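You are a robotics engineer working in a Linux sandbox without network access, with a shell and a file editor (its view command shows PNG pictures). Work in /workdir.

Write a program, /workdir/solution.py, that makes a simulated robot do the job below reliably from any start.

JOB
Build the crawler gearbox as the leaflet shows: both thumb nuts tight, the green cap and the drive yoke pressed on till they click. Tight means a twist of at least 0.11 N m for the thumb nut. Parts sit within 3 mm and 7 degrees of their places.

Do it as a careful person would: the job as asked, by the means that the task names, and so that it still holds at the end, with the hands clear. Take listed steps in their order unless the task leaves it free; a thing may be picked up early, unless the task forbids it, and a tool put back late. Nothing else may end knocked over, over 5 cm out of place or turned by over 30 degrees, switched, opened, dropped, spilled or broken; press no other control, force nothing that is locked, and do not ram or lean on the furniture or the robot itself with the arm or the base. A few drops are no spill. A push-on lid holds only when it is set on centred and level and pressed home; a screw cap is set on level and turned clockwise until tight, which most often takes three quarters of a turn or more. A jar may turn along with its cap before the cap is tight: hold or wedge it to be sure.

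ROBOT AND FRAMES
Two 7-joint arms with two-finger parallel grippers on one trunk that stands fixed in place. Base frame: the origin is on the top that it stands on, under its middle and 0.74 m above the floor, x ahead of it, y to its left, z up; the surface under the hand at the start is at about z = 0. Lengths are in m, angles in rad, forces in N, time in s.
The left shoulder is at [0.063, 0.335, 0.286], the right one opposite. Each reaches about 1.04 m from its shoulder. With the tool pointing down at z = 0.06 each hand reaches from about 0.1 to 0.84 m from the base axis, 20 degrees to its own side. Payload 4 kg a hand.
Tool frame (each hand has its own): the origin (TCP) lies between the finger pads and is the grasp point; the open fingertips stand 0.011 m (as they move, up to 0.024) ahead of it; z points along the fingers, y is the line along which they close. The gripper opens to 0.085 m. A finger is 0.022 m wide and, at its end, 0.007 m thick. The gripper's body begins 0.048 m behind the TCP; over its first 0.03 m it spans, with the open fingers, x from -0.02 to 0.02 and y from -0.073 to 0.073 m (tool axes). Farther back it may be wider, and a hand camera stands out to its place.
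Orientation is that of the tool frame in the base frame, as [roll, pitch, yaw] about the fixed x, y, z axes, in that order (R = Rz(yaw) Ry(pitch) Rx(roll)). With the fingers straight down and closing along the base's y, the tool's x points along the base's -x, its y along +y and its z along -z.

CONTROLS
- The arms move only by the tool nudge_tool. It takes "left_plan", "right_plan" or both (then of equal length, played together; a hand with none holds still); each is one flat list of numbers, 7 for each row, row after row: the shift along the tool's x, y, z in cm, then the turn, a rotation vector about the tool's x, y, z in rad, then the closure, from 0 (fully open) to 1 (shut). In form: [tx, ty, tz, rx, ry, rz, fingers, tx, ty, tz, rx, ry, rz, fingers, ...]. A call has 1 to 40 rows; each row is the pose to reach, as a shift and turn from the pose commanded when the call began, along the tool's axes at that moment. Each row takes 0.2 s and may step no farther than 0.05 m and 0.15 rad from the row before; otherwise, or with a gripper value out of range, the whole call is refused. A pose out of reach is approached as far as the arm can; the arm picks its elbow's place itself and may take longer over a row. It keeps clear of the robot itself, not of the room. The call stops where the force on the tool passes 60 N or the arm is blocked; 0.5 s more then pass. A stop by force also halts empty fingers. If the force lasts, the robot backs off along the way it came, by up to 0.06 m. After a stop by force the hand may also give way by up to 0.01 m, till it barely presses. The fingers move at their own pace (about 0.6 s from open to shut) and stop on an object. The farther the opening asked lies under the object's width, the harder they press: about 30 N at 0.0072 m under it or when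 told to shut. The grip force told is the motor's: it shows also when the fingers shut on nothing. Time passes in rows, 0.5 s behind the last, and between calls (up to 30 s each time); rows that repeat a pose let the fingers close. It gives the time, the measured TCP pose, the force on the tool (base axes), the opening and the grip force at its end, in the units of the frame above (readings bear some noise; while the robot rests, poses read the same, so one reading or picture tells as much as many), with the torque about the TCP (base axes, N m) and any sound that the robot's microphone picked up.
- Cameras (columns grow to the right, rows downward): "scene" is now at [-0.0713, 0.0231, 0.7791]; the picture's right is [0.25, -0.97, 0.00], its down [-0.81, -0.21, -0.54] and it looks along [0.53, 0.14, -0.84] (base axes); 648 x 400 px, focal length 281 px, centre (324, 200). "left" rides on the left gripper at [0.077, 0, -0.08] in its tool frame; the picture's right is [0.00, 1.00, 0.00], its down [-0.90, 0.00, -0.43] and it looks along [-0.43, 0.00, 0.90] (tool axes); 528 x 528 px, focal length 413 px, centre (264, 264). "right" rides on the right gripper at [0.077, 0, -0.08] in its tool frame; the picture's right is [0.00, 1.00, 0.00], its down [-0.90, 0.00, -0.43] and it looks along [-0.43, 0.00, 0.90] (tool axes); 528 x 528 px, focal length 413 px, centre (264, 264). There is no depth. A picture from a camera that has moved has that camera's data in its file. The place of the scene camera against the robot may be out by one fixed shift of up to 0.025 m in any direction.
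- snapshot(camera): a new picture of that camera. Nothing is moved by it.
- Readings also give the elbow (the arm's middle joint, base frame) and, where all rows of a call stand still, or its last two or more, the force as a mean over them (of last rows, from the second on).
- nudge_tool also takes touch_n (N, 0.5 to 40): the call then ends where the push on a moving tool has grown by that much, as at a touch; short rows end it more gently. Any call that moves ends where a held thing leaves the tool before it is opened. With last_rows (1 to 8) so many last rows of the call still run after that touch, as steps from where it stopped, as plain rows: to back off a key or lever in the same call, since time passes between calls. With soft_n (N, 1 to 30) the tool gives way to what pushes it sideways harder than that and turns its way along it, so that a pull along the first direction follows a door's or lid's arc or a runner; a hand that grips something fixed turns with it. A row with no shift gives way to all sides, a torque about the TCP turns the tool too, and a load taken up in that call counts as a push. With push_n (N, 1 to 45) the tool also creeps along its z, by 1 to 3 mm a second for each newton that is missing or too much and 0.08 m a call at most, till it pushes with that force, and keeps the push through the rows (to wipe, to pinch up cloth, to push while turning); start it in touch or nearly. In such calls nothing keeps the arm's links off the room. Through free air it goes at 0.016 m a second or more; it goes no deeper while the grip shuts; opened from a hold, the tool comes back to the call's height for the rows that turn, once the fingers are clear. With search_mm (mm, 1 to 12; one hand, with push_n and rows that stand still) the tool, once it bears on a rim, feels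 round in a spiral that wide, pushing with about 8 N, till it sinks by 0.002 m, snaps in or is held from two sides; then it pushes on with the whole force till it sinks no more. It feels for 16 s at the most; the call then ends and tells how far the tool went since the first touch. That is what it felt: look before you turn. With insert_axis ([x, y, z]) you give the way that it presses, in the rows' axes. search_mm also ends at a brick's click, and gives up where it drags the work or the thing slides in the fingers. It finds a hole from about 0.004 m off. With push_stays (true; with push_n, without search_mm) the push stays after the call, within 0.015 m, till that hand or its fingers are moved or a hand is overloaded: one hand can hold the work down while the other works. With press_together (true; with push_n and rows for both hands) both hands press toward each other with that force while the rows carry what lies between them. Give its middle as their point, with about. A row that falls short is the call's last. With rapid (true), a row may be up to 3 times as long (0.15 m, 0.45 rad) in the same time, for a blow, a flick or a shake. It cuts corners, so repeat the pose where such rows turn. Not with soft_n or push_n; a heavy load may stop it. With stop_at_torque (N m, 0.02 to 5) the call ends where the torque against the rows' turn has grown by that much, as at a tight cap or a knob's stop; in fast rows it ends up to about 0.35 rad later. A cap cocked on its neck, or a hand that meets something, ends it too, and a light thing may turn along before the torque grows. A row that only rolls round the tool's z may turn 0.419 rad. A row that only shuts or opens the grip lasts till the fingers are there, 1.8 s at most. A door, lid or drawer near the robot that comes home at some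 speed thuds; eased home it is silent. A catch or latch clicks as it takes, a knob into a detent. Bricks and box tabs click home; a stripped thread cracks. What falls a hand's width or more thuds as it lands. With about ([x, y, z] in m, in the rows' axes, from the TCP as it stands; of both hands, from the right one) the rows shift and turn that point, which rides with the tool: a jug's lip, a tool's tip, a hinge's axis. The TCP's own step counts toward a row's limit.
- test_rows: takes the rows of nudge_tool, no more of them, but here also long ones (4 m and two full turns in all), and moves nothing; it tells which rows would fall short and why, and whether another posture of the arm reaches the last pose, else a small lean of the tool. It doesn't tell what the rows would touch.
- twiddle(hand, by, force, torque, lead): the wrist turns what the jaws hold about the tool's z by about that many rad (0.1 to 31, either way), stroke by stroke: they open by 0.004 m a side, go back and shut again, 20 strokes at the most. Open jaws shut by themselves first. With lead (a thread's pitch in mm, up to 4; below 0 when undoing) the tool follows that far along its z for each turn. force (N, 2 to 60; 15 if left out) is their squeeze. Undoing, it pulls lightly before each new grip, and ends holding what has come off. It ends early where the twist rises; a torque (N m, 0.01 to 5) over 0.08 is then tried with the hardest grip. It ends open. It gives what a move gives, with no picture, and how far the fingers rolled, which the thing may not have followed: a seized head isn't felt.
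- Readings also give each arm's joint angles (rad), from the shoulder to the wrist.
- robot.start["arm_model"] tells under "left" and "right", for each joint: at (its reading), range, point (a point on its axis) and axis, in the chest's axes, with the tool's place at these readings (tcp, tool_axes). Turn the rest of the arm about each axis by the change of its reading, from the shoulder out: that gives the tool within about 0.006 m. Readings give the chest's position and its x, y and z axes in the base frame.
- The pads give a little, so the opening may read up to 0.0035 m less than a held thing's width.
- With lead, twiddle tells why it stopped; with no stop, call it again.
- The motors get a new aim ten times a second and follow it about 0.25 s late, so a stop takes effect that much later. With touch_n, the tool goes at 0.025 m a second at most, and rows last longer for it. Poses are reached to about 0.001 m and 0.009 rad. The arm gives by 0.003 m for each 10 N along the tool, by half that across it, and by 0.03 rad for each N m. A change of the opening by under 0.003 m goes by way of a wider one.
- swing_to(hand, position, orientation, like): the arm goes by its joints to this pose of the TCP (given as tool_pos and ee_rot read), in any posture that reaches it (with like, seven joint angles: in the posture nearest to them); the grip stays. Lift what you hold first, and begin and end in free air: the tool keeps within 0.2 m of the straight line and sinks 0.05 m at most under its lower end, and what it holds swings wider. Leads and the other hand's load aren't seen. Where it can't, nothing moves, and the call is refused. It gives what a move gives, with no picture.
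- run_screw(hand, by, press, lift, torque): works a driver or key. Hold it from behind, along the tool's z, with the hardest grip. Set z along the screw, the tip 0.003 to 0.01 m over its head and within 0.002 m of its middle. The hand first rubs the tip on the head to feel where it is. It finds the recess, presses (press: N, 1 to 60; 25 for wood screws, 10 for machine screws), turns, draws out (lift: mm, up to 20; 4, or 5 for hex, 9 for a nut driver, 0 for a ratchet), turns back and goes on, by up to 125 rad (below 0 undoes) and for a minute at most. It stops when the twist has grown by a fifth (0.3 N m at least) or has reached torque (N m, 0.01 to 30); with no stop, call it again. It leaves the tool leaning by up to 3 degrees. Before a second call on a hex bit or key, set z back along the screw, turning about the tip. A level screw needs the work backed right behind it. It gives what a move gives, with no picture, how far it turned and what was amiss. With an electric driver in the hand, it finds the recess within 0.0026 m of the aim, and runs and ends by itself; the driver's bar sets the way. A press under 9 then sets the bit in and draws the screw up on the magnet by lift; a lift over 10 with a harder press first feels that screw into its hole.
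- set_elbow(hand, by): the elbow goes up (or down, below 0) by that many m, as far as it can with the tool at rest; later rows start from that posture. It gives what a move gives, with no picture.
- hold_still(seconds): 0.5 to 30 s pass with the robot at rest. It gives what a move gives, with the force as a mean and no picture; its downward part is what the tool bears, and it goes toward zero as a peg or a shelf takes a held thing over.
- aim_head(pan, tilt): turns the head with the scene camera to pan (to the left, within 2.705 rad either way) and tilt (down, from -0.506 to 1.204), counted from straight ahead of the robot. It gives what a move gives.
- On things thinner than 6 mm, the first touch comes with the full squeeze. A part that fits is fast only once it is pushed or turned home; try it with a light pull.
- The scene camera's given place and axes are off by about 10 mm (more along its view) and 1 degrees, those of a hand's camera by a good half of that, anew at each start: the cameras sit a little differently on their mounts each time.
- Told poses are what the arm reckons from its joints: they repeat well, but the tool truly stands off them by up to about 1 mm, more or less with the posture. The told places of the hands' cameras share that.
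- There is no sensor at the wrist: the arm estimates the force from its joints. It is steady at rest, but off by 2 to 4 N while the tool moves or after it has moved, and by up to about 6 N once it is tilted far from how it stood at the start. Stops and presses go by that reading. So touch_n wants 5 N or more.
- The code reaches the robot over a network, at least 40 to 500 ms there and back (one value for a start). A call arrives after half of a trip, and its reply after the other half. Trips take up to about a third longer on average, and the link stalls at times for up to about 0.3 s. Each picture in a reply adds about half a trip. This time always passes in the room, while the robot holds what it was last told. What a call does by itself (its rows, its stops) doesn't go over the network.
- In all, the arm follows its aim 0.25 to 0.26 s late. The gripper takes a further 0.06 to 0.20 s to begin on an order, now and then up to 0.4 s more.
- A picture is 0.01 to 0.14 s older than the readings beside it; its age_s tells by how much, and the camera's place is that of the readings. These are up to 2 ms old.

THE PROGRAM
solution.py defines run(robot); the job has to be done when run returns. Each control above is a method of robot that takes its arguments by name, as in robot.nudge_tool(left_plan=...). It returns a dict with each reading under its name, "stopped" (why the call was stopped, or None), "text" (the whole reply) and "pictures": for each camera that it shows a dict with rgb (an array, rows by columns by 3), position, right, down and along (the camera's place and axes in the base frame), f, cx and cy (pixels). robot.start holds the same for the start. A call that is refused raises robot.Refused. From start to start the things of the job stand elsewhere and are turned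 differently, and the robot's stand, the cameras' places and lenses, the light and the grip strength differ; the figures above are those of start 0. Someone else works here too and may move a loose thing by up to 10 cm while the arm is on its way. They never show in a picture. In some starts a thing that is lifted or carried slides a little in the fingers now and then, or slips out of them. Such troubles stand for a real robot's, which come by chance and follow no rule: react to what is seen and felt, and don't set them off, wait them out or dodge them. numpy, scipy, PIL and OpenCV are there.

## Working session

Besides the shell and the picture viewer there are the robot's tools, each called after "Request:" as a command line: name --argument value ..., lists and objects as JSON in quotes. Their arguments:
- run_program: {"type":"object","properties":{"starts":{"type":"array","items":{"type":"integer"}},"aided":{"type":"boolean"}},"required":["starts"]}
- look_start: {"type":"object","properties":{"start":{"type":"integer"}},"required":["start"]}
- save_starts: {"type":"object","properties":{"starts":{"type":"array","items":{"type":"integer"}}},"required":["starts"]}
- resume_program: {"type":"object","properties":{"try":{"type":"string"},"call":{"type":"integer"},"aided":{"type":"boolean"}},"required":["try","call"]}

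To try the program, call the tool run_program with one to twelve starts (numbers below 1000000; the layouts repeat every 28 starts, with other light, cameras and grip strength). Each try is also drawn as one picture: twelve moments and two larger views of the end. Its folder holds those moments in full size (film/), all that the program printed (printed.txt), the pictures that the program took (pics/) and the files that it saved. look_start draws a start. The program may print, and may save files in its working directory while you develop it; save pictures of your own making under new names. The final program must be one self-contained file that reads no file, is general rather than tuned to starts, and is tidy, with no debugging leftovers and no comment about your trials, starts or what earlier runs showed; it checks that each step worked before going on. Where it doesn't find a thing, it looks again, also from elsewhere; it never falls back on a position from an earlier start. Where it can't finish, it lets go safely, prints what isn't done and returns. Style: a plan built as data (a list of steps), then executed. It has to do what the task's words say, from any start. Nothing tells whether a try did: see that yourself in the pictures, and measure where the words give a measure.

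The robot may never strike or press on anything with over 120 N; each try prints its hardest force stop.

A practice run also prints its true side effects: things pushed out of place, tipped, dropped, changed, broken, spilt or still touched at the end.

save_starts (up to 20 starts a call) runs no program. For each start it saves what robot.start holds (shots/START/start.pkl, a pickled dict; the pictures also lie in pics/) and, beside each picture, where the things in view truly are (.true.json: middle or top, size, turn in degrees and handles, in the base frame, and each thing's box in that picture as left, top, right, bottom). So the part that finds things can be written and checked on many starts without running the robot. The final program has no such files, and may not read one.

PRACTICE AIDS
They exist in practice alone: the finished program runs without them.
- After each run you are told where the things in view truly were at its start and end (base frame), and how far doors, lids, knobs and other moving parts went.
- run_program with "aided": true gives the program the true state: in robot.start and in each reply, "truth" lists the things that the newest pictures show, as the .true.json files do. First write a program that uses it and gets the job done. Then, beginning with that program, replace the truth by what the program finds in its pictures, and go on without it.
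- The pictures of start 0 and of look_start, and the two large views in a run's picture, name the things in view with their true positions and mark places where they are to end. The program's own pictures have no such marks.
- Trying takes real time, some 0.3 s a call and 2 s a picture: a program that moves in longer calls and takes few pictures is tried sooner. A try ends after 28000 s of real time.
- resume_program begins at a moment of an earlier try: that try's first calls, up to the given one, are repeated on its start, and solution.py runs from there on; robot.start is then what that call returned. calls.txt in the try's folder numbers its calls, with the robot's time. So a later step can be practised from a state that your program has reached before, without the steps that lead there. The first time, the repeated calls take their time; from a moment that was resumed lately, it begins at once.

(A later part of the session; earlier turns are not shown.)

```bash
cd /workdir && cat src/25_find.py src/30_table.py
```

```text
# ---------------------------------------------------------------------------
# Finding things from afar
# ---------------------------------------------------------------------------

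PLATE_MOTIONS = shifts(AHEAD, LEFT, UP) + turns(0.08, UP)


def blobs(view, mask, thinnest=2):
    """The mask's connected regions that lie wholly in the picture, each with its convex hull."""
    mask = cv2.morphologyEx(mask.astype(np.uint8), cv2.MORPH_CLOSE, np.ones((3, 3), np.uint8))
    mask = ndimage.binary_opening(mask, np.ones((thinnest, thinnest)))
    count, labels, stats, _ = cv2.connectedComponentsWithStats(mask.astype(np.uint8))
    for label in range(1, count):
        x, y, width, height, area = stats[label]
        if area >= 40 and view.shows(np.array([[x, y], [x + width, y + height]]), 1).all():
            region = labels == label
            yield region, cv2.convexHull(cv2.findNonZero(region.astype(np.uint8)))[:, 0]


def find_loose(view):
    """The loose parts that a view shows standing on the bare table."""
    red, blue, light = view.tones
    vivid = (np.abs(red) > 0.22) | (blue < -0.3)
    regions = list(blobs(view, vivid))
    regions += [blob for blob in blobs(view, ~view.bare_table) if vivid[blob[0]].mean() < 0.08]
    found = []
    for region, hull in regions:
        moments, sides = cv2.moments(hull), cv2.minAreaRect(hull)[1]
        area = moments["m00"] + cv2.arcLength(hull, True) / 2
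        if moments["m00"] < 20 or region.sum() < 0.4 * area or max(sides) > 2.2 * min(sides):
            continue
        pixel = np.array([moments["m10"], moments["m01"]]) / moments["m00"]
        ray = view.on_level(pixel, 8 * MM) - view.eye
        depth, distance = ray @ view.axes[:, 2], np.linalg.norm(ray)
        if ray[2] > -0.55 * distance:
            continue
        width = 2 * np.sqrt(area / np.pi * depth / distance) * depth / view.focal / MM
        middle = view.lookup(red, pixel + np.linspace(0.1, 0.6, 6)[:, None, None] * (hull - pixel)).mean()
        looks = (*(np.median(tone[region]) for tone in (red, blue, light)), width, middle)
        alike = [Part(kind, Frame(view.on_level(pixel, max(7 * MM, 0.55 * kind.height)) * (1, 1, 0), np.eye(3)),
                      clarity=(ray[2] / distance) ** 2 / distance)
                 for kind in LOOSE_KINDS if all(map(within, looks, astuple(kind.patch)))]
        if alike:
            part = max(alike, key=lambda part: fit([view], part.kind.edges, part.frame, shifts(AHEAD, LEFT))[1])
            around = view.project(part.frame.at((part.kind.width / 2 + 12 * MM) * CIRCLE))
            if view.lookup(view.bare_table, around).mean() > 0.45:
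                found.append(part)
    return found


def slab_around(points, length, width):
    """The frame of the level slab that these points outline, or None if it is not of this size."""
    (x, y), sides, angle = cv2.minAreaRect(np.float32(points[:, :2] / MM))
    if within(max(sides) - length / MM, (-10, 22)) and within(min(sides) - width / MM, (-6, 12)):
        yaw = np.radians(angle) + (0 if sides[0] > sides[1] else QUARTER)
        return Frame(np.array([x, y, 0.0]) * MM, turned(yaw))
    return None


def right_way_round(views, edges, frame):
    """A plate's frame, turned end for end if its middle ring lies the other way."""
    middle_ring = [edge for edge in edges if edge.x == MIDDLE / MM]
    ways = frame, Frame(frame.origin, turned(frame.yaw + np.pi))
    return max(ways, key=lambda way: fit(views, middle_ring, way, shifts(AHEAD, LEFT), 0)[1])


def find_plate(view, edges, feet, z, width):
    """The frame of the blue plate of this width, turned the way that its rings lie, or None.
    Its foot is tried at these heights, and its outline lies z above that."""
    hulls = [hull for _, hull in blobs(view, BRIDGE.patch.matches(view), thinnest=5)]
    both_ways = [edge for edge in edges if edge.x != MIDDLE / MM]
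    best, found = 0.4, None
    for foot, hull in itertools.product(feet, hulls):
        if best < 0.7 and (slab := slab_around(view.on_level(hull, foot + z), 190 * MM, width)):
            frame = slab.moved(foot * UP)
            for span in (6 * MM, 4 * MM, 3 * MM):
                frame, share = fit([view], both_ways, frame, PLATE_MOTIONS, span)
            if share > best:
                best, found = share, frame
    return found and right_way_round([view], edges, found)


def find_base(view):
    return find_plate(view, BASE_EDGES, np.array([0, 7, -7, 14, -14]) * MM, 12 * MM, 60 * MM)


def find_bridge(view):
    frame = find_plate(view, BRIDGE.edges, [BRIDGE.rest], 4 * MM, BRIDGE.width)
    return [Part(BRIDGE, frame)] if frame else []


def find_overturned_bridge(views, near):
    """The frame of a bridge near this one that shows its holes but no rings, or None."""
    for yaw in (near.yaw, near.yaw + np.pi):
        frame = Frame(near.origin, turned(yaw))
        for span in (8 * MM, 3 * MM):
            frame, share = fit(views, STUD_HOLES + SHAFT_HOLES, frame, PLATE_MOTIONS, span)
        if share > 0.7 and fit(views, rings(9.7), frame, shifts(AHEAD, LEFT), 0)[1] < 0.2:
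            return frame.flipped(6 * MM)
    return None


def seen_as(look, views, places):
    """Which of the places have this look in any of the views."""
    return np.any([view.lookup(look(view), view.project(places)) for view in views], axis=0)


def find_rack(views):
    """The frame of the grey slab that stands free on the table, pieced together from all views."""
    places = table_grid(2 * MM) + 4 * MM * UP
    bare = seen_as(attrgetter("bare_table"), views, places)
    labels, count = ndimage.label(ndimage.binary_opening(seen_as(RACK.matches, views, places) & ~bare, np.ones((7, 7))))
    for label in range(1, count + 1):
        rack = slab_around(places[labels == label], 141 * MM, 43 * MM)
        near, far = (ndimage.binary_dilation(labels == label, iterations=cells) for cells in (3, 7))
        if rack and bare[far & ~near].mean() > 0.7:
            return rack
    raise Trouble("the shafts' rack is not seen")


def find_shafts(views, rack):
    """The shafts in the rack's sockets: the brass one, and of the others the dark one is short."""
    found = []
    for x in SOCKETS:
        place = rack.at([x, 0, LONG_SHAFT.rest])
        column = place + np.linspace(25 * MM, 42 * MM, 9)[:, None] * UP
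        clear = [view for view in views if view.shows(view.project(column)).all()
                 and seen_as(RACK.matches, [view], place + 14 * MM * CIRCLE).mean() > 0.5]
        if not clear:
            raise Trouble("the shafts are not seen")
        view = min(clear, key=lambda view: apart(view.eye, place))
        tones = [np.median(view.lookup(tone, view.project(column))) for tone in view.tones]
        found.append((tones, Frame(place, np.eye(3))))
    brass, *others = sorted(found, key=lambda item: item[0][1])
    dark, silver = sorted(others, key=lambda item: item[0][2])
    return [Part(OUTPUT_SHAFT, brass[1]), Part(SHORT_SHAFT, dark[1]), Part(LONG_SHAFT, silver[1])]


def find_prongs(views, frame):
    """The yoke's frame, turned so that its x runs from prong to prong: the prongs' edges show,
    and its top is smooth wherever they do not hide it."""
    top, prong = 7.2 * MM * CIRCLE + 13.3 * MM * UP, block(np.array([5.85, 0, 13.3]) * MM, 3.5 * MM, 10.2 * MM, 11.2 * MM)

    def roughness(view, way):
        clear = view.silhouette([way.at(top)]) & ~view.silhouette([way.at(prong), way.at(prong * (-1, 1, 1))])
        return view.roughness[clear].mean() if clear.any() else 9.0

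    def merit(way):
        return votes(views, PRONGS, way) / sum(roughness(view, way) for view in views) ** 2

    frame = max((Frame(frame.origin, turned(yaw)) for yaw in np.radians(np.arange(0, 180, 3))), key=merit)
    return fit(views, YOKE.edges + PRONGS, frame, shifts(AHEAD, LEFT) + turns(8 * MM, UP), 0)[0]


def find_seated(views, kind, seat):
    """The frame of a part that the views show in this seat, by its edges and its colour, or None."""
    frame, share = fit(views, kind.edges, seat, shifts(AHEAD, LEFT, UP), 2 * MM)
    radius, _, top = kind.body[0]
    face = frame.at(top * MM * UP + np.linspace(0.5, 0.9, 5)[:, None, None] * radius * MM * CIRCLE)
    coloured = np.mean([view.lookup(kind.patch.matches(view), view.project(face)) for view in views])
    find_seated.last = (frame.origin - seat.origin)[2], share, coloured
    return frame if share > 0.4 and coloured > 0.3 and np.linalg.norm(frame.origin - seat.origin) < 3.5 * MM else None


def screw_sightings(view, base):
    """The base's screws that show clearly in a view, as their places on the base and pixels."""
    base, _ = fit([view], BASE_EDGES, base, PLATE_MOTIONS, 2 * MM)
    for screw in SCREWS:
        frame, share = fit([view], [screw], base, shifts(AHEAD, LEFT), 1 * MM)
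        place = np.array([screw.x, screw.y, screw.z]) * MM
        pixel = view.project(frame.at(place))
        if share > 0.7 and view.shows(pixel, 12):
            yield view, place, pixel


def calibrate(sightings, base):
    """The camera's mount and the base's frame that explain all sightings of the base's screws."""
    views = {view for view, _, _ in sightings}
    if len(views) < 3 or len(sightings) < 14:
        raise Trouble("the base's screws are not seen well enough")

    def misses(values):
        frame = Frame(values[6:9], turned(values[9]))
        for view in views:
            view.set_mount(values[:6])
        priors = [values[:3] / (20 * MM), values[3:6] / 0.03, [values[8] / (0.5 * MM)]]
        return np.concatenate([view.project(frame.at(place)) - pixel for view, place, pixel in sightings] + priors)

    guess = np.concatenate([np.zeros(6), base.origin, [base.yaw]])
    result = least_squares(misses, guess, loss="soft_l1", f_scale=0.5, x_scale=0.01)
    if np.median(np.abs(result.fun)) > 0.6:
        raise Trouble("the views of the base do not agree")
    return result.x[:6], Frame(result.x[6:9], turned(result.x[9]))


# ---------------------------------------------------------------------------
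# What stands on the table
# ---------------------------------------------------------------------------

CELL = 5 * MM
SHOULDERS = {"left": np.array([0.063, 0.335, 0.286]), "right": np.array([0.063, -0.335, 0.286])}


def robot_body():
    """The head's post with its foot and its overhanging plate, and the arms' pedestals,
    with some of the distance that the robot keeps from itself."""
    return np.concatenate([cylinder(ZERO, 0.052, 0.012), cylinder(ZERO, 0.04, 0.5),
                           block(np.array([0.04, 0, 0.08]), 0.08, 0.05, 0.03)]
                          + [cylinder(place * (1, 1, 0), 0.057, 0.35) for place in SHOULDERS.values()])


def blue_plate(base):
    pieces = [block(ZERO, 0.19, 0.06, 16 * MM)] + [cylinder(x * AHEAD, 14 * MM, 20 * MM) for x in POCKETS]
    return base.at(np.concatenate(pieces))


def fixtures(base, rack, stand):
    """The rim and the studs of the gearbox's base, the shafts' rack and the bridge's stand."""
    foot = block(ZERO, 0.216, 0.083, 8 * MM)
    pieces = [(base, foot[(np.abs(foot[:, :2]) > (0.097, 0.032)).any(axis=1)]),
              (rack, block(ZERO, 0.14, 0.044, 6 * MM)), (stand, block(ZERO, 0.12, 0.012, 5 * MM))]
    pieces += [(base, cylinder(x * AHEAD, 3 * MM, 62 * MM)) for x in STUDS]
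    pieces += [(rack, cylinder(x * AHEAD, 8 * MM, 18 * MM)) for x in SOCKETS]
    pieces += [(stand, block(x * AHEAD, 0.012, 0.042, BRIDGE.rest)) for x in (-0.062, 0.062)]
    return np.concatenate([frame.at(points) for frame, points in pieces])


class Table:
    """The loose parts, the parts built in so far, and all else that the hands must keep clear of."""

    def __init__(self):
        self.cells = table_grid(CELL)
        self.loose, self.built = [], []
        self.fixed, self.plate, self.clutter = robot_body(), np.zeros((0, 3)), np.zeros((0, 3))
        self.rests, self.edges = [], None

    def listed(self, kind):
        return [part for part in self.loose if part.kind is kind]

    def rest_of(self, kind):
        """Where the bridge was found on its stand, or a shaft in its socket."""
        return first_of(part.frame for part in self.rests if part.kind is kind)

    def amid_clutter(self, part):
        return np.count_nonzero(np.linalg.norm(self.clutter - part.middle, axis=1) < 0.05) > 150

    def covers(self, place):
        return within(place[:2], (self.cells[0, 0, :2], self.cells[-1, -1, :2])).all()

    def lacks(self, kind):
        known = sum(part.kind is kind for part in self.loose + self.built)
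        return known < sum(step.kind is kind for step in PLAN)

    def map_out(self, views, base, rack):
        """Whatever hides the table and is no part of the job counts as an obstacle: a sheet of
        paper behind the base as a leaflet that leans back, anything else that is wide as a wall."""
        bare, paper = (seen_as(look, views, self.cells) for look in (attrgetter("bare_table"), PAPER.matches))
        self.edges = self.cells[0, bare.sum(axis=0) > 40, 1][[0, -1]]
        self.rests = [replace(part) for part in self.loose if part.kind.rest]
        stand = self.rest_of(BRIDGE).moved(-BRIDGE.rest * UP)
        self.fixed, self.plate = np.concatenate([robot_body(), fixtures(base, rack, stand)]), blue_plate(base)
        known = cKDTree(self.points()[:, :2]).query(self.cells[..., :2], distance_upper_bound=0.012)[0] < 0.012
        other = ndimage.binary_opening(~bare & ~known, np.ones((2, 2)))
        leaflet = other & ndimage.binary_closing(paper, np.ones((7, 7))) & (self.cells[..., 0] > base.origin[0])
        leaflet = ndimage.binary_opening(leaflet, np.ones((9, 15)))
        behind = np.cumsum(np.cumsum(leaflet, axis=0) > 0, axis=0) * CELL
        slope = ndimage.maximum_filter(2.75 * behind, size=(3, 7))
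        sheet = within(slope, (CELL, 0.32))
        wide = ndimage.binary_opening(ndimage.maximum_filter(other, 3), np.ones((27, 27))) & (slope == 0)
        wall = wide & ~ndimage.binary_erosion(wide)
        high = [self.cells[sheet] + (slope[sheet, None] - drop) * UP for drop in (0.0, 0.007)]
        high += [self.cells[wall] + z * UP for z in spread(0.04, 0.36, 0.01)]
        self.fixed = np.concatenate([self.fixed] + high)
        self.clutter = np.concatenate([self.cells[other] + z * UP for z in (0.0, 0.01, 0.02, 0.03)])

    def note(self, view):
        """Bring the list of loose parts up to date with a view."""
        for part in list(self.loose):
            spot = part.middle + 0.4 * part.kind.width * CIRCLE
            if view.lookup(view.bare_table, view.project(spot)).all() and not part.kind.rest:
                self.loose.remove(part)
        bridge_is_in = any(part.kind is BRIDGE for part in self.built)
        for new in find_loose(view) + ([] if bridge_is_in else find_bridge(view)):
            same = [part for part in self.loose if apart(part.middle, new.middle) < 14 * MM
                    or part.kind is new.kind is BRIDGE]
            if any(apart(new.middle, shoulder) < 0.06 for shoulder in SHOULDERS.values()):
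                continue
            if not same:
                self.loose.append(new)
                away = np.linalg.norm((self.clutter - new.middle)[:, :2], axis=1) > new.kind.reach + 8 * MM
                self.clutter = self.clutter[away]
            elif not same[0].examined and (new.clarity > 0.8 * same[0].clarity or new.kind is same[0].kind):
                same[0].kind, same[0].frame = new.kind, new.frame
                same[0].clarity = max(same[0].clarity, new.clarity)

    def points(self, without=None):
        parts = [part.outline for part in self.loose + self.built if part is not without]
        return np.concatenate([self.fixed, self.plate, self.clutter] + parts)

    def points_not_blue(self):
        parts = [part.outline for part in self.loose + self.built if part.kind is not BRIDGE]
        return np.concatenate([self.fixed, self.clutter] + parts)

    def obstacles(self, without=None):
        return cKDTree(self.points(without))
```

```bash
cd /workdir && cat src/20_vision.py src/27_strays.py; cat dev_tail.py; cat lint.py
```

```text
# ---------------------------------------------------------------------------
# Pictures
# ---------------------------------------------------------------------------

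class View:
    """A hand camera's picture, with the camera's place corrected by the hand's mount."""

    def __init__(self, picture, mount):
        self.rgb = picture["rgb"]
        self.image = cv2.GaussianBlur(self.rgb.astype(np.float32), (0, 0), 0.6)
        self.focal = picture["f"]
        self.centre = np.array([picture["cx"], picture["cy"]]) - 0.5
        axes = np.stack([picture["right"], picture["down"], picture["along"]], axis=1)
        self.told = Frame(np.array(picture["position"], float), Rotation.from_matrix(axes).as_matrix())
        self.set_mount(mount)

    def set_mount(self, mount):
        self.eye = self.told.at(mount[:3])
        self.axes = self.told.axes @ Rotation.from_rotvec(mount[3:]).as_matrix()

    def project(self, points):
        local = (points - self.eye) @ self.axes
        return self.centre + self.focal * local[..., :2] / np.maximum(local[..., 2:], 1e-3)

    def on_level(self, pixels, z):
        """The points at height z that are seen at these pixels."""
        flat = (np.asarray(pixels, float) - self.centre) / self.focal
        rays = np.concatenate([flat, np.ones_like(flat[..., :1])], axis=-1) @ self.axes.T
        return self.eye + rays * (z - self.eye[2]) / np.minimum(rays[..., 2:], -1e-3)

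    def shows(self, pixels, border=3):
        size = np.array(self.rgb.shape[1::-1])
        return np.all((pixels >= border) & (pixels < size - 1 - border), axis=-1)

    def lookup(self, layer, pixels):
        """A layer's values at these pixels; zero outside the picture."""
        seen = self.shows(pixels, 0)
        columns, rows = np.moveaxis(np.rint(pixels * seen[..., None]).astype(int), -1, 0)
        return layer[rows, columns] * seen

    def silhouette(self, hulls, shape=None, corner=0):
        """The pixels that these convex bodies cover, in the picture or in a window of it."""
        drawn = np.zeros(shape or self.rgb.shape[:2], np.uint8)
        for hull in hulls:
            pixels = 16 * (self.project(hull) - corner)
            cv2.fillConvexPoly(drawn, cv2.convexHull(pixels.astype(np.int32)), 1, shift=4)
        return drawn.view(bool)

    def sample(self, pixels):
        flat = pixels.reshape(-1, pixels.shape[-2], 2).astype(np.float32)
        values = cv2.remap(self.image, flat, None, cv2.INTER_CUBIC, borderMode=cv2.BORDER_REPLICATE)
        return values.reshape(pixels.shape[:-1] + (3,))

    @cached_property
    def tones(self):
        """Redness, blueness and lightness of each pixel, as log ratios to the table's own."""
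        logs = np.log(cv2.GaussianBlur(self.image, (0, 0), 0.7) + 4)
        red, blue, light = logs[..., 0] - logs[..., 1], logs[..., 2] - logs[..., 1], logs[..., 1]
        table = ((red > -0.3) & (red < -0.03) & (blue > -0.2) & (blue < 0.12)
                 & (red + 0.6 * blue < -0.075) & (light > 3.8))
        if table.sum() < 500:
            table = np.ones_like(table)
        return tuple(tone - np.median(tone[table]) for tone in (red, blue, light))

    @cached_property
    def roughness(self):
        return np.sqrt(np.hypot(*np.gradient(self.image[..., 1])))

    @cached_property
    def bare_table(self):
        red, blue, light = self.tones
        return (np.hypot(red, blue) < 0.06) & (light > -1.0)


# ---------------------------------------------------------------------------
# Fitting a known shape to the edges in pictures
# ---------------------------------------------------------------------------

def trace(edge, eye):
    """Points along an edge with outward normals and tangents, all in the part's own frame."""
    centre, radius = np.array([edge.x, edge.y, edge.z]) * MM, edge.radius * MM
    if edge.arc == "line":
        points = centre + np.linspace(-radius, radius, 6)[:, None] * LEFT
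        return points[:, None], np.tile(AHEAD, (6, 1)), np.tile(LEFT, (6, 1))
    toward = bearing_of(eye - centre)
    grazing = np.arccos(min(1.0, radius / max(apart(eye, centre), 1e-6)))
    if edge.arc == "wall":
        count = 14 if grazing > 1.0 else 0
        rise = np.tile(np.linspace(0, (edge.top - edge.z) * MM, count), 2)
        normals = heading(toward + np.repeat([grazing, -grazing], count))
        points = centre + radius * normals + rise[:, None] * UP
        return points[:, None], normals, np.tile(UP, (2 * count, 1))
    count = edge.teeth or 40
    angles = np.arange(count) * 2 * np.pi / count
    near = np.abs(wrap(angles - toward)) < grazing
    angles = angles[{"all": near | ~near, "near": near, "far": ~near}[edge.arc]]
    across = np.linspace(-np.pi, np.pi, 9) / count if edge.teeth else np.zeros(1)
    return centre + radius * heading(angles[:, None] + across), heading(angles), heading(angles + QUARTER)


def sight(view, edge, frame):
    """The points of an edge that lie in a view, and the outward direction in the picture at each."""
    points, normals, tangents = trace(edge, frame.local(view.eye))
    points = frame.at(points)
    middle = points[:, points.shape[1] // 2]
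    pixels = view.project(middle)
    along = view.project(middle + 1e-4 * tangents @ frame.axes.T) - pixels
    outward = np.stack([along[:, 1], -along[:, 0]], axis=1)
    outward /= np.linalg.norm(outward, axis=1, keepdims=True) + 1e-12
    away = view.project(middle + 1e-4 * normals @ frame.axes.T) - pixels
    outward *= np.sign((away * outward).sum(axis=1, keepdims=True))
    seen = view.shows(pixels)
    return points[seen], outward[seen]


def slopes_at(view, edge, pixels, outward):
    """The picture's slope across an edge, for each of its points and each of the places tried.
    Of a toothed edge the tips count."""
    inner, outer = (view.sample(pixels + side * outward[:, None, None]) for side in (-0.5, 0.5))
    if edge.tone is None:
        return np.linalg.norm(inner[:, 0] - outer[:, 0], axis=-1) / 1.7
    return (inner @ np.float32(edge.tone)).max(axis=1) - (outer @ np.float32(edge.tone)).max(axis=1)


def sightings_of(views, edges, frame):
    found = [(view, edge, *sight(view, edge, frame)) for view in views for edge in edges]
    return [item for item in found if len(item[2])]


def votes(views, edges, frame, moves=ZERO[None]):
    """How well the edges meet those in the views, for each of these shifts of their frame."""
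    total = np.zeros(len(moves))
    for view, edge, points, outward in sightings_of(views, edges, frame):
        slopes = slopes_at(view, edge, view.project(points[:, :, None] + moves), outward)
        total += np.sqrt(np.clip(slopes, 0, 40)).sum(axis=0)
    return total


def fit(views, edges, frame, motions, span=3 * MM):
    """Move a shape by the given motions till its edges lie on those in the views. The first
    two motions are searched over the span. Gives its frame and the share of edge points met."""
    motions = np.array(motions, float)
    if span:
        pixel = min(np.linalg.norm(view.eye - frame.origin) / view.focal for view in views)
        searched = motions[:2, :3]
        moves = np.array(list(itertools.product(spread(-span, span, pixel), repeat=len(searched)))) @ searched
        frame = frame.moved(moves[votes(views, edges, frame, moves).argmax()])

    share = 0.0
    for reach, scale in ((3, 1.5), (2.5, 1.0), (2, 0.6), (2, 0.4), (2, 0.4)):
        offsets, rates, slopes = np.arange(-reach, reach + 0.1, 0.5), [], []
        for view, edge, points, outward in sightings_of(views, edges, frame):
            middle = points[:, points.shape[1] // 2]
            nudged = [middle + 1e-5 * (m[:3] + np.cross(m[3:], middle - frame.origin)) for m in motions]
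            rates += list(1e5 * ((view.project(np.array(nudged)) - view.project(middle)) * outward).sum(axis=2).T)
            pixels = view.project(points)[:, :, None] + outward[:, None, None] * offsets[:, None]
            slopes += list(slopes_at(view, edge, pixels, outward))
        if len(rates) < 8:
            return frame, 0.0
        rates, slopes = np.array(rates), np.array(slopes)
        rows, peak = np.arange(len(slopes)), slopes[:, 1:-1].argmax(axis=1) + 1
        before, top, after = (slopes[rows, peak + i] for i in (-1, 0, 1))
        real = (top >= before) & (top >= after) & (top > 2.0)
        misses = offsets[peak] + 0.25 * (before - after) / np.minimum(before - 2 * top + after, -1e-6)
        misses = np.where(real, misses, 0.0)
        weights = real * np.clip(top / 8, 0, 1) / (1 + (misses / scale) ** 2)
        normal = rates.T @ (rates * weights[:, None]) + np.eye(len(motions)) / (2 * MM) ** 2
        twist = np.linalg.solve(normal, rates.T @ (weights * misses)) @ motions
        frame = Frame(frame.origin + twist[:3], Rotation.from_rotvec(twist[3:]).as_matrix() @ frame.axes)
        share = np.mean(real & (np.abs(misses) < 0.9))
    return frame, share


def shifts(*directions):
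    return [np.concatenate([direction, ZERO]) for direction in directions]


def turns(lever, *axes):
    """Turns, scaled so that one unit of each moves a point at the lever's distance by one unit."""
    return [np.concatenate([ZERO, axis / lever]) for axis in axes]


# ---------------------------------------------------------------------------
# Finding a part that has fallen and lies anyhow
# ---------------------------------------------------------------------------

@dataclass
class Novelty:
    """What is new in a view, and where known things may hide more of it."""
    view: View
    region: np.ndarray
    hidden: np.ndarray
    corner: np.ndarray = field(default_factory=lambda: np.zeros(2, int))

    @classmethod
    def besides(cls, view, known, blue_too=False):
        """Whatever a view shows besides the bare table, these points and, if asked, all that is blue."""
        pixels = view.project(known)
        columns, rows = np.rint(pixels[view.shows(pixels, 0)]).astype(int).T
        free = np.ones(view.bare_table.shape, np.uint8)
        free[rows, columns] = 0
        hidden = cv2.distanceTransform(free, cv2.DIST_L2, 3) < 3.5 * MM * view.focal / view.eye[2]
        return cls(view, ~(view.bare_table | hidden | blue_too & BRIDGE.patch.matches(view)), hidden)

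    @classmethod
    def since(cls, view, earlier, known):
        """Whatever has come into a view, besides these points, since an earlier view from nearly
        the same place: the pixels whose tones lie outside those that were around them."""
        pixels = np.indices(view.bare_table.shape)[::-1].transpose(1, 2, 0)
        pixels = earlier.project(view.on_level(pixels, 25 * MM))
        changed = np.zeros_like(view.bare_table)
        for now, before, allowed in zip(view.tones, earlier.tones, (0.06, 0.07, 0.55)):
            low, high = (earlier.lookup(limit(before, np.ones((3, 3))), pixels) for limit in (cv2.erode, cv2.dilate))
            changed |= np.maximum(low - now, now - high) > allowed + 0.15 * np.abs(now)
        novelty = cls.besides(view, known)
        return replace(novelty, region=novelty.region & changed & earlier.shows(pixels))

    def pieces(self, kind, in_colour=True):
        """The regions whose size and, if asked, colour may be this kind of part's, each with its middle."""
        length, width, thickness = np.sort(np.ptp(kind.corners, axis=0))[::-1]
        coloured = kind.patch.matches(self.view)
        for region, hull in blobs(self.view, self.region, thinnest=3):
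            middle = hull.mean(axis=0)
            pixel = (self.view.on_level(middle, 20 * MM) - self.view.eye) @ self.view.axes[:, 2] / self.view.focal
            fits = within(region.sum() * pixel ** 2, (0.3 * width * thickness, 3.5 * length * width))
            if fits and (coloured[region].mean() > 0.12 or not in_colour):
                yield region, middle

    def around(self, kind, place):
        """The piece of it that may belong to a part at about this place, or None."""
        spot, scale = self.view.project(place), self.view.focal / np.linalg.norm(place - self.view.eye)
        regions = [region for region, middle in self.pieces(kind) if apart(middle, spot) < (kind.reach + 0.012) * scale]
        if not regions:
            return None
        region = ndimage.binary_fill_holes(ndimage.binary_closing(np.any(regions, axis=0), np.ones((5, 5))))
        if kind.mirrors:
            region = cv2.fillConvexPoly(np.uint8(region), cv2.convexHull(cv2.findNonZero(np.uint8(region))), 1) > 0
        middle, half = np.array(ndimage.center_of_mass(region)[::-1]), 2 * kind.reach * scale + 8
        low, high = np.maximum(middle - half, 0).astype(int), (middle + half).astype(int)
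        window = np.s_[low[1]:high[1], low[0]:high[0]]
        return Novelty(self.view, region[window], (self.hidden | kind.patch.matches(self.view))[window], low)

    @property
    def middle(self):
        return self.corner + ndimage.center_of_mass(self.region)[::-1]

    def sharpness(self, shape):
        """How sharply the picture changes along the rim of a shape in this window."""
        rows, columns = np.nonzero(shape > cv2.erode(np.uint8(shape), None))
        return self.view.roughness[rows + self.corner[1], columns + self.corner[0]].sum() / max(len(rows), 1)

    @cached_property
    def own_sharpness(self):
        return self.sharpness(self.region)

    def overlap(self, kind, frame, bonus=0.0):
        """The share that this region and the part's outline have in common, with a bonus for an
        outline that is as sharp as the region's own."""
        drawn = self.view.silhouette(map(frame.at, kind.hulls), self.region.shape, self.corner)
        common = np.count_nonzero(drawn & self.region) / np.count_nonzero(self.region | drawn & ~self.hidden)
        return common * (1 + bonus * (self.sharpness(drawn) / self.own_sharpness - 1))


def places_of(kind, novelties, in_colour):
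    """Where the pieces that may be such a part lie: at the height at which other views agree."""
    for novelty in novelties:
        for _, middle in novelty.pieces(kind, in_colour):
            ray = novelty.view.on_level(middle, spread(4 * MM, 84 * MM)[:, None])
            support = sum(other.view.lookup(other.region, other.view.project(ray)).astype(int)
                          for other in novelties if other is not novelty)
            yield np.median(ray[support == support.max()], axis=0) if support.any() else ray[2]


def meeting_point(novelties):
    """The point nearest to the lines of sight through the regions' middles."""
    normal, right = np.zeros((3, 3)), np.zeros(3)
    for novelty in novelties:
        ray = novelty.view.on_level(novelty.middle, 0.0) - novelty.view.eye
        across = np.eye(3) - np.outer(ray, ray) / (ray @ ray)
        normal, right = normal + across, right + across @ novelty.view.eye
    return np.linalg.lstsq(normal, right, rcond=None)[0]


def find_by_edges(kind, novelties, views):
    """The part, more or less upright, whose edges show where the views have something new, or None."""
    novelty = max(novelties, key=lambda novelty: novelty.region.sum())
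< truncated lines 287-295 >
...   astray = tilted_share > share + 0.12
    if not astray:
        frame = upright.moved(-upright.origin[2] * UP * (abs(upright.origin[2]) < 2.5 * MM))
    if max(share, tilted_share) > 0.6 and frame.origin[2] > -1 * MM and novelty.overlap(kind, frame) > 0.5:
        return Part(kind, frame, astray=astray, examined=True)
    return None


def climb(score, values, steps):
    """Change one value at a time, by ever smaller steps, while the score grows."""
    best, steps = score(values), np.diag(steps)[np.nonzero(steps)]
    for scale in (1, 0.5, 0.25, 0.12):
        start = None
        while best != start:
            start = best
            for step in np.concatenate([steps, -steps]) * scale:
                if (value := score(values + step)) > best:
                    best, values = value, values + step
    return best, values


def right_end_up(views, kind, frame, grounded):
    """A part's frame fitted to its edges, turned end for end if they show it so."""
    edges = kind.edges + kind.signs
    motions = shifts(AHEAD, LEFT) + turns(kind.reach, UP) + ([] if grounded else shifts(UP))
    ways = [fit(views, edges, way, motions, 4 * MM)[0] for way in (frame, frame.flipped(kind.height))]
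    return max(ways, key=lambda way: votes(views, edges, way))


def find_by_outline(kind, novelties, views, props):
    """The part whose outline explains what is new in several views, or None. Poses in which a part
    rests on the table, on an end or on its side, are preferred; any other needs a prop nearby."""
    def frame_of(values, grounded):
        axes = turned(*values[3:])
        frame = Frame(values[:3] - kind.height / 2 * axes[:, 2], axes)
        return frame.moved(-grounded * frame.at(kind.corners)[:, 2].min() * UP)

    def overlap(values, grounded, bonus=0.0 if kind.rest or kind.mirrors else 0.4):
        frame = frame_of(values, grounded)
        return np.mean([novelty.overlap(kind, frame, bonus) for novelty in novelties])

    middle, options = meeting_point(novelties), []
    guesses = [(tilt, True, True) for tilt in kind.tilts]
    if np.linalg.norm(props - middle, axis=1).min() < kind.reach + 5 * MM:
        guesses += [(tilt, True, False) for tilt in kind.tilts]
        guesses += [(tilt, False, False) for tilt in (0.4, 1.0, np.pi - 1.0, np.pi - 0.4)]
    for tilt, resting, grounded in guesses:
        if tilt > QUARTER and kind.reversible or tilt > 0.4 and kind is BRIDGE:
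            continue
        score = partial(overlap, grounded=grounded)
        start = max((np.append(middle, [yaw, tilt]) for yaw in np.arange(24) * np.pi / 12), key=score)
        steps = np.array([2 * MM, 2 * MM, 2 * MM * (not grounded), 0.2, 0.2 * (not resting)])
        for turn in np.arange(0, 6, np.pi / 3 if np.sin(tilt) > 0.5 else np.pi):
            share, values = climb(score, start + (0, 0, 0, turn, 0), steps)
            options.append((share + 0.02 * resting + 0.03 * grounded, grounded, values))
    _, grounded, values = max(options, key=lambda option: option[0])
    if overlap(values, grounded, 0.0) < (0.52 if kind.mirrors else 0.58):
        return None
    frame = frame_of(values, grounded)
    frame = right_end_up(views, kind, frame, grounded) if kind.signs and views else frame
    stands = grounded and frame.axes[2, 2] > 0.999 and kind is not BRIDGE
    return Part(kind, frame, astray=not stands, examined=True)


def find_stray(kind, novelties, views, props):
    """A fallen part. Edges tell best where it is, but not which end is up where both look alike."""
    by_edges = novelties and len(views) > 1 and not (kind.signs or kind.rest) and find_by_edges(kind, novelties, views)
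    return by_edges or (find_by_outline(kind, novelties, views, props) if len(novelties) > 1 else None)


# ---- dev tail ----
import os as _os, traceback as _tb, time as _time
np.set_printoptions(precision=1, suppress=True, linewidth=200)
_S={'n':0,'calls':0,'tag':'init','job':None,'drop':None}
def log(*a):
    with open('log.txt','a') as f: _print(*a,file=f)
_print=print;Hand.stuck=False
def print(*a): log('!!',*a)
class _Robot:
    def __init__(s,r): s._r=r;s.start=r.start;s.Refused=r.Refused
    def __getattr__(s,name):
        f=getattr(s._r,name)
        def g(**k):
            _S['calls']+=1;r=f(**k)
            if r.get('clock',0)>4400: raise RuntimeError('dev time limit')
            if 'clock' in r and name!='snapshot':
                _S['last']=r;gr=_S['job'].grasp
                if gr and gr.holds and r[gr.hand.side+'_opening']<gr.hand.opening-0.002: log('  LOST #%d'%_S['calls'],name,'from',gr.frame.origin*1000,'to',np.array(r[gr.hand.side+'_tool_pos'])*1000,r[gr.hand.side+'_opening'])
            if name=='set_elbow': h=[h for h in _S['job'].bench.hands if h.side==k['hand']][0];log(' ELBOW',h.side,'%.0f'%(h.elbow_drift*1000),h.pose.position*1000,'h%.2f l%.2f'%(h.pose.head,h.pose.lean),h.elbow*1000,np.array(r[h.side+'_elbow'])*1000)
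            if 'left_elbow' in r and r['left_elbow'][1]>0.376 and _S['calls']>8: log(' ELBOW left %d'%(r['left_elbow'][1]*1000),'#%d'%_S['calls'],name,np.array(r['left_tool_pos'])*1000,r['left_joint angles'])
            side=k.get('hand') or ('left' if 'left_plan' in k else 'right')
            opt={a:b for a,b in k.items() if a not in('left_plan','right_plan','hand','position','orientation','like','camera')}
            extra=[l for l in r['text'].split('\n') if not any(l.startswith(p) for p in('left_','right_','left joints','right joints','clock','chest','head pan','stops so far'))]
            if name!='snapshot' and (extra or 'push_n' in opt):
                log('  #%d'%_S['calls'],name,opt,'t%.0f'%r['clock'],np.array(r[side+'_tool_pos'])*1000,'F',r[side+'_wrist_force'],'M',r[side+'_moment'],'w%.1f'%(r[side+'_opening']*1000),' | '.join(extra).replace('the force on the tool changed by as much as was asked; the commanded pose now lies on the row\'s line, as far along as the tool got','TOUCH').replace('; the commanded pose is now the measured one','').replace('the right tool ','').replace('the left tool ','').replace(' (right hand)','').replace(' (left hand)','')[:420])
            return r
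        return g
_look=Hand.look
def look(s):
    v=_look(s);_S['n']+=1;j=_S['job'];g=j.grasp if j else None
    _pk.dump(dict(pic=_pic(v),mount=s.mount,side=s.side,tool=(s.tool.origin,s.tool.axes),base=s.base and (s.base.origin,s.base.axes),opening=s.opening,held=g and (g.part.kind.name,g.hold.origin,g.hold.axes)),open('v%03d_%s.pkl'%(_S['n'],_S['tag']),'wb'))
    return v
Hand.look=look
_play=Hand.play
def play(s,poses,**o):
    g=_S['job'].grasp
    if _S['drop'] is not None and g and s.closure==1 and not o and g.seen is not None and poses[0] is not s.aim:
        k=_S['drop'];_S['drop']-=len(poses)
        if _S['drop']<0 and k<37:
            _S['drop']=None;ps=poses[:k+2];rows=s.rows(ps);key=list(rows)[0];a=np.array(rows[key]).reshape(-1,7);a[k:,6]=max(0,1-(s.opening+.012)/FULL_OPENING)
            a=np.concatenate([a,a[-1:],a[-1:]])[:40];r=s.read(s.robot.nudge_tool(**{key:a.ravel().tolist()}));s.aim=s.pose if r['stopped'] else ps[-1]
            log('  DROP',g.part.kind.name,g.frame.origin*1000);_play(s,[s.aim]*4);return 'test'
    return _play(s,poses,**o)
Hand.play=play
def _wrapm(cls,name,after,before=None):
    f=getattr(cls,name)
    def g(s,*a,**k):
        if before: before(s,*a)
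        r=f(s,*a,**k);after(s,r,*a);return r
    setattr(cls,name,g)
_tilt=lambda F:np.arccos(np.clip(F.axes[2,2],-1,1))
_wrapm(Bench,'calibrate',lambda s,r,*a:log('cal',s.hand.side,s.hand.mount*1000,s.hand.base.origin*1000,round(s.hand.base.yaw,4)))
_wrapm(Bench,'survey',lambda s,r:log('survey',len(s.table.loose),{k:n for k in _KINDS if (n:=[np.round(p.frame.origin[:2]*1000).astype(int).tolist() for p in s.table.loose if p.kind.name==k]) is not None and len(n)!=sum(st.kind.name==k for st in PLAN)}))
_wrapm(Bench,'seek',lambda s,r,*a:None,lambda s,k,p:log(' seek',k.name,p*1000,'v%d'%_S['n']))
_wrapm(Bench,'examine',lambda s,r,k,p,c,sl:log(' examined v%d'%_S['n'],p*1000,r and '%s tilt %.2f yaw %.2f astray %d'%(r.middle*1000,_tilt(r.frame),wrap(r.frame.yaw),r.astray)))
_ex=Bench.examine
def _examine(s,k,p,c,sl):
    n=_S['n'];r=_ex(s,k,p,c,sl);_dump(dict(kind=k,place=p,changes=c,earlier=s.earlier,el=s.earlier_loose.astype(np.float32),first=n+1,last=_S['n'],points=s.table.points().astype(np.float32),part=r,same=s.hand is s.inspector),'ex%03d.pkl'%_S['n']);return r
Bench.examine=_examine
_wrapm(Job,'choose_approach',lambda s,r,p:log(' approach',p.kind.name,p.frame.origin*1000,r.hand.side,'head %.2f lean %.2f'%(wrap(r.head),r.lean),'turn %.2f slack %.0f'%(r.turn,(r.opening-r.width)*1000)+' END'*int(r.endwise)+(' aside%.0f'%(r.aside*1000) if r.aside else ''),'call',_S['calls']))
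_wrapm(Job,'locate',lambda s,r,p,a:log(' located v%d'%_S['n'],p.frame.origin*1000,'yaw %.3f'%p.frame.yaw,'shares %.2f %.2f'%tuple(getattr(s,'shares',(0,0)))))
_wrapm(Job,'set_down',lambda s,r:log(' set_down',s.tried[-1][1].position*1000,'head %.2f lean %.2f'%(wrap(s.tried[-1][1].head),s.tried[-1][1].lean)))
_wrapm(Grasp,'watch',lambda s,r:log(' watch v%d'%_S['n'],'slide %.2f'%((s.hold.origin[2]-_S['hz'])*1000),'w%.1f'%(s.hand.opening*1000)),lambda s:_S.update(hz=s.hold.origin[2]))
_wrapm(Job,'accept',lambda s,r,*a:log(' check v%d dz %.1f share %.2f'%(_S['n'],find_seated.last[0]*1000,find_seated.last[1]),r,'col %.2f'%find_seated.last[2]))
def _felt(s,r,*a,**k):
    g=_S['job'].grasp
    if g: log('   foot',s.base.local(g.frame.origin)*1000,'left %.1f'%(r*1000))
_wrapm(Hand,'feel',_felt)
_wrapm(Job,'sweep',lambda s,r,p:log(' !! swept to',p.middle*1000,s.tried[-1][0].side if s.tried else '','call',_S['calls']))
_wrapm(Job,'hand_over',lambda s,r:log(' !! handed over to',s.grasp.hand.side,s.grasp.hold.origin*1000,'call',_S['calls']))
_fp=find_prongs
def find_prongs(views,frame):
    F=_fp(views,frame)
    if _S.get('skew'): F=Frame(F.origin,turned(F.yaw+_S.pop('skew')))
    log(' prongs %.2f'%F.yaw);return F
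def zoo(job,rng):
    kinds=[YOKE,CAP,NUT,NUT,SPACER,[LONG_SHAFT,OUTPUT_SHAFT,SHORT_SHAFT][rng.integers(3)]];rng.shuffle(kinds);rest=[BEARING,SPACER,SMALL_GEAR,NUT,IDLER_GEAR,SPUR_GEAR,SHORT_SHAFT,LARGE_GEAR,BEARING];rng.shuffle(rest)
    for i,kind in enumerate(kinds+rest):
        if _S['last']['clock']>3000: break
        _dump((job,i,_S['calls'],_S['n']),'state%02d.pkl'%i);_S['tag']='%02d'%i;log('STEP',i,kind.name,'call',_S['calls'])
        def get():
            job.take(job.choose_part(kind))
            if not job.grasp.approach.direct: job.set_down();return False
            job.lift();return True
        def drop():
            if not job.grasp and not get(): return False
            g=job.grasp;h=g.hand;ob=job.table.obstacles();close=rng.random()<.5
            for _ in range(400):
                p=np.array([rng.uniform(.12,.42),rng.uniform(-.25,.25),0]);d=ob.query(p+.01*UP)[0]
                pose=Pose(ZERO,h.aim.head+rng.uniform(-1,1),rng.uniform(.55,.75));pose=pose.moved(p+(.03+kind.reach)*UP-pose.frame.carrying(g.hold).at(kind.height/2*UP));up=pose.moved(.07*UP)
                if (.005<d<.025 if close else d>.04) and h.at_ease(pose) and h.at_ease(up) and room([pose,up],.08,ob)>.01 and ob.query(pose.frame.carrying(g.hold).at(kind.skin))[0].min()>.008 and h.route(h.aim,up,h.opening,ob): break
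            job.bench.go(up);h.glide(pose);log('  DROP',kind.name,g.frame.origin*1000);h.grip(kind.width+.015);job.recover();return True
        if not job.persist(kind.name,drop): log('FAILED get',kind.name);continue
        if job.persist(kind.name,get): log('GOT',kind.name,'v%d'%_S['n']);job.persist('put',lambda:job.recover() or True)
        else: log('FAILED',kind.name);job.persist('put',lambda:job.recover() or True);job.lost_at=None
    log('END zoo call',_S['calls'])
def run(robot):
    robot=_Robot(robot);job=_S['job']=Job(robot);first=0
    try:
        if RESUME:
            fresh=job;job,first,_S['calls'],_S['n']=_undump(RESUME,robot);_S['job']=job
            for a,b in zip([job,job.bench]+job.bench.hands,[fresh,fresh.bench]+fresh.bench.hands): a.__dict__.update({k:v for k,v in b.__dict__.items() if k not in a.__dict__})
        elif not job.persist('survey',job.prepare): return
        rng=np.random.default_rng(int(abs(job.bench.hands[0].mount[0])*1e7)+SEED)
        if rng.random()<globals().get('ZOO',0): zoo(job,rng);job.persist('withdraw',job.withdraw);return
        if rng.random()<globals().get('FLIP',0) and not RESUME:
            log('STEP -1 flip')
            def flip():
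                job.take(job.choose_part(BRIDGE))
                if job.grasp.approach.direct: job.hand_over()
                job.set_down();job.lost_at=None
                if not job.table.listed(BRIDGE): job.table.loose.append(Part(BRIDGE,job.table.rest_of(BRIDGE)))
                return True
            job.persist('flip',flip)
        if globals().get('SKEW'): _S['skew']=rng.uniform(.3,1.5)*rng.choice([-1,1])
        for i,step in list(enumerate(PLAN))[first:LAST]:
            _dump((job,i,_S['calls'],_S['n']),'state%02d.pkl'%i);_S['tag']='%02d'%i;log('STEP',i,step.name,'call',_S['calls'])
            _S['drop']=int(rng.integers(2,30)) if rng.random()<DROP(i,step) else None
            if not job.persist(step.name,partial(job.attempt,step)): log('FAILED',step.name);break
        else: _dump((job,LAST,_S['calls'],_S['n']),'state%02d.pkl'%LAST);log('END call',_S['calls'])
        _S['drop']=None;job.persist('withdraw',job.withdraw)
    except Exception:
        log(_tb.format_exc()[-700:]);_print(_tb.format_exc()[-100:])
        for h in job.bench.hands: log(h.side,h.pose.position*1000,round(h.pose.head,2),round(h.pose.lean,2),_S['last'][h.side+'_joint angles'])
# poor man's pyflakes: undefined globals, unused top-level names / imports / attributes, long lines
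import ast,sys,builtins,re,symtable
src=open(sys.argv[1] if len(sys.argv)>1 else 'solution.py').read();T=ast.parse(src);st=symtable.symtable(src,'s','exec')
top={s.get_name() for s in st.get_symbols() if s.is_assigned() or s.is_imported() or s.is_namespace()}
def walk(t):
    for s in t.get_symbols():
        if s.is_global() and s.is_referenced() and s.get_name() not in top and not hasattr(builtins,s.get_name()): print('undefined',s.get_name(),'in',t.get_name())
        if t.get_type()=='function' and s.is_local() and not s.is_referenced() and not s.is_parameter() and s.get_name()!='_' and len(re.findall(r'\b%s\b'%s.get_name(),src))<2: print('unused local',s.get_name(),t.get_name())
    for c in t.get_children(): walk(c)
walk(st)
names=top|{n.name for n in ast.walk(T) if isinstance(n,ast.FunctionDef)}|{n.attr for n in ast.walk(T) if isinstance(n,ast.Attribute) and isinstance(n.ctx,ast.Store)}
for n in sorted(names):
    if len(re.findall(r'\b%s\b'%n,src))<2 and n!='run' and not n.startswith('__'): print('unused',n)
if len(sys.argv)>1:
    for i,l in enumerate(src.split('\n')):
        if len(l)>120: print('long',i+1,len(l),l.strip()[:50])
```

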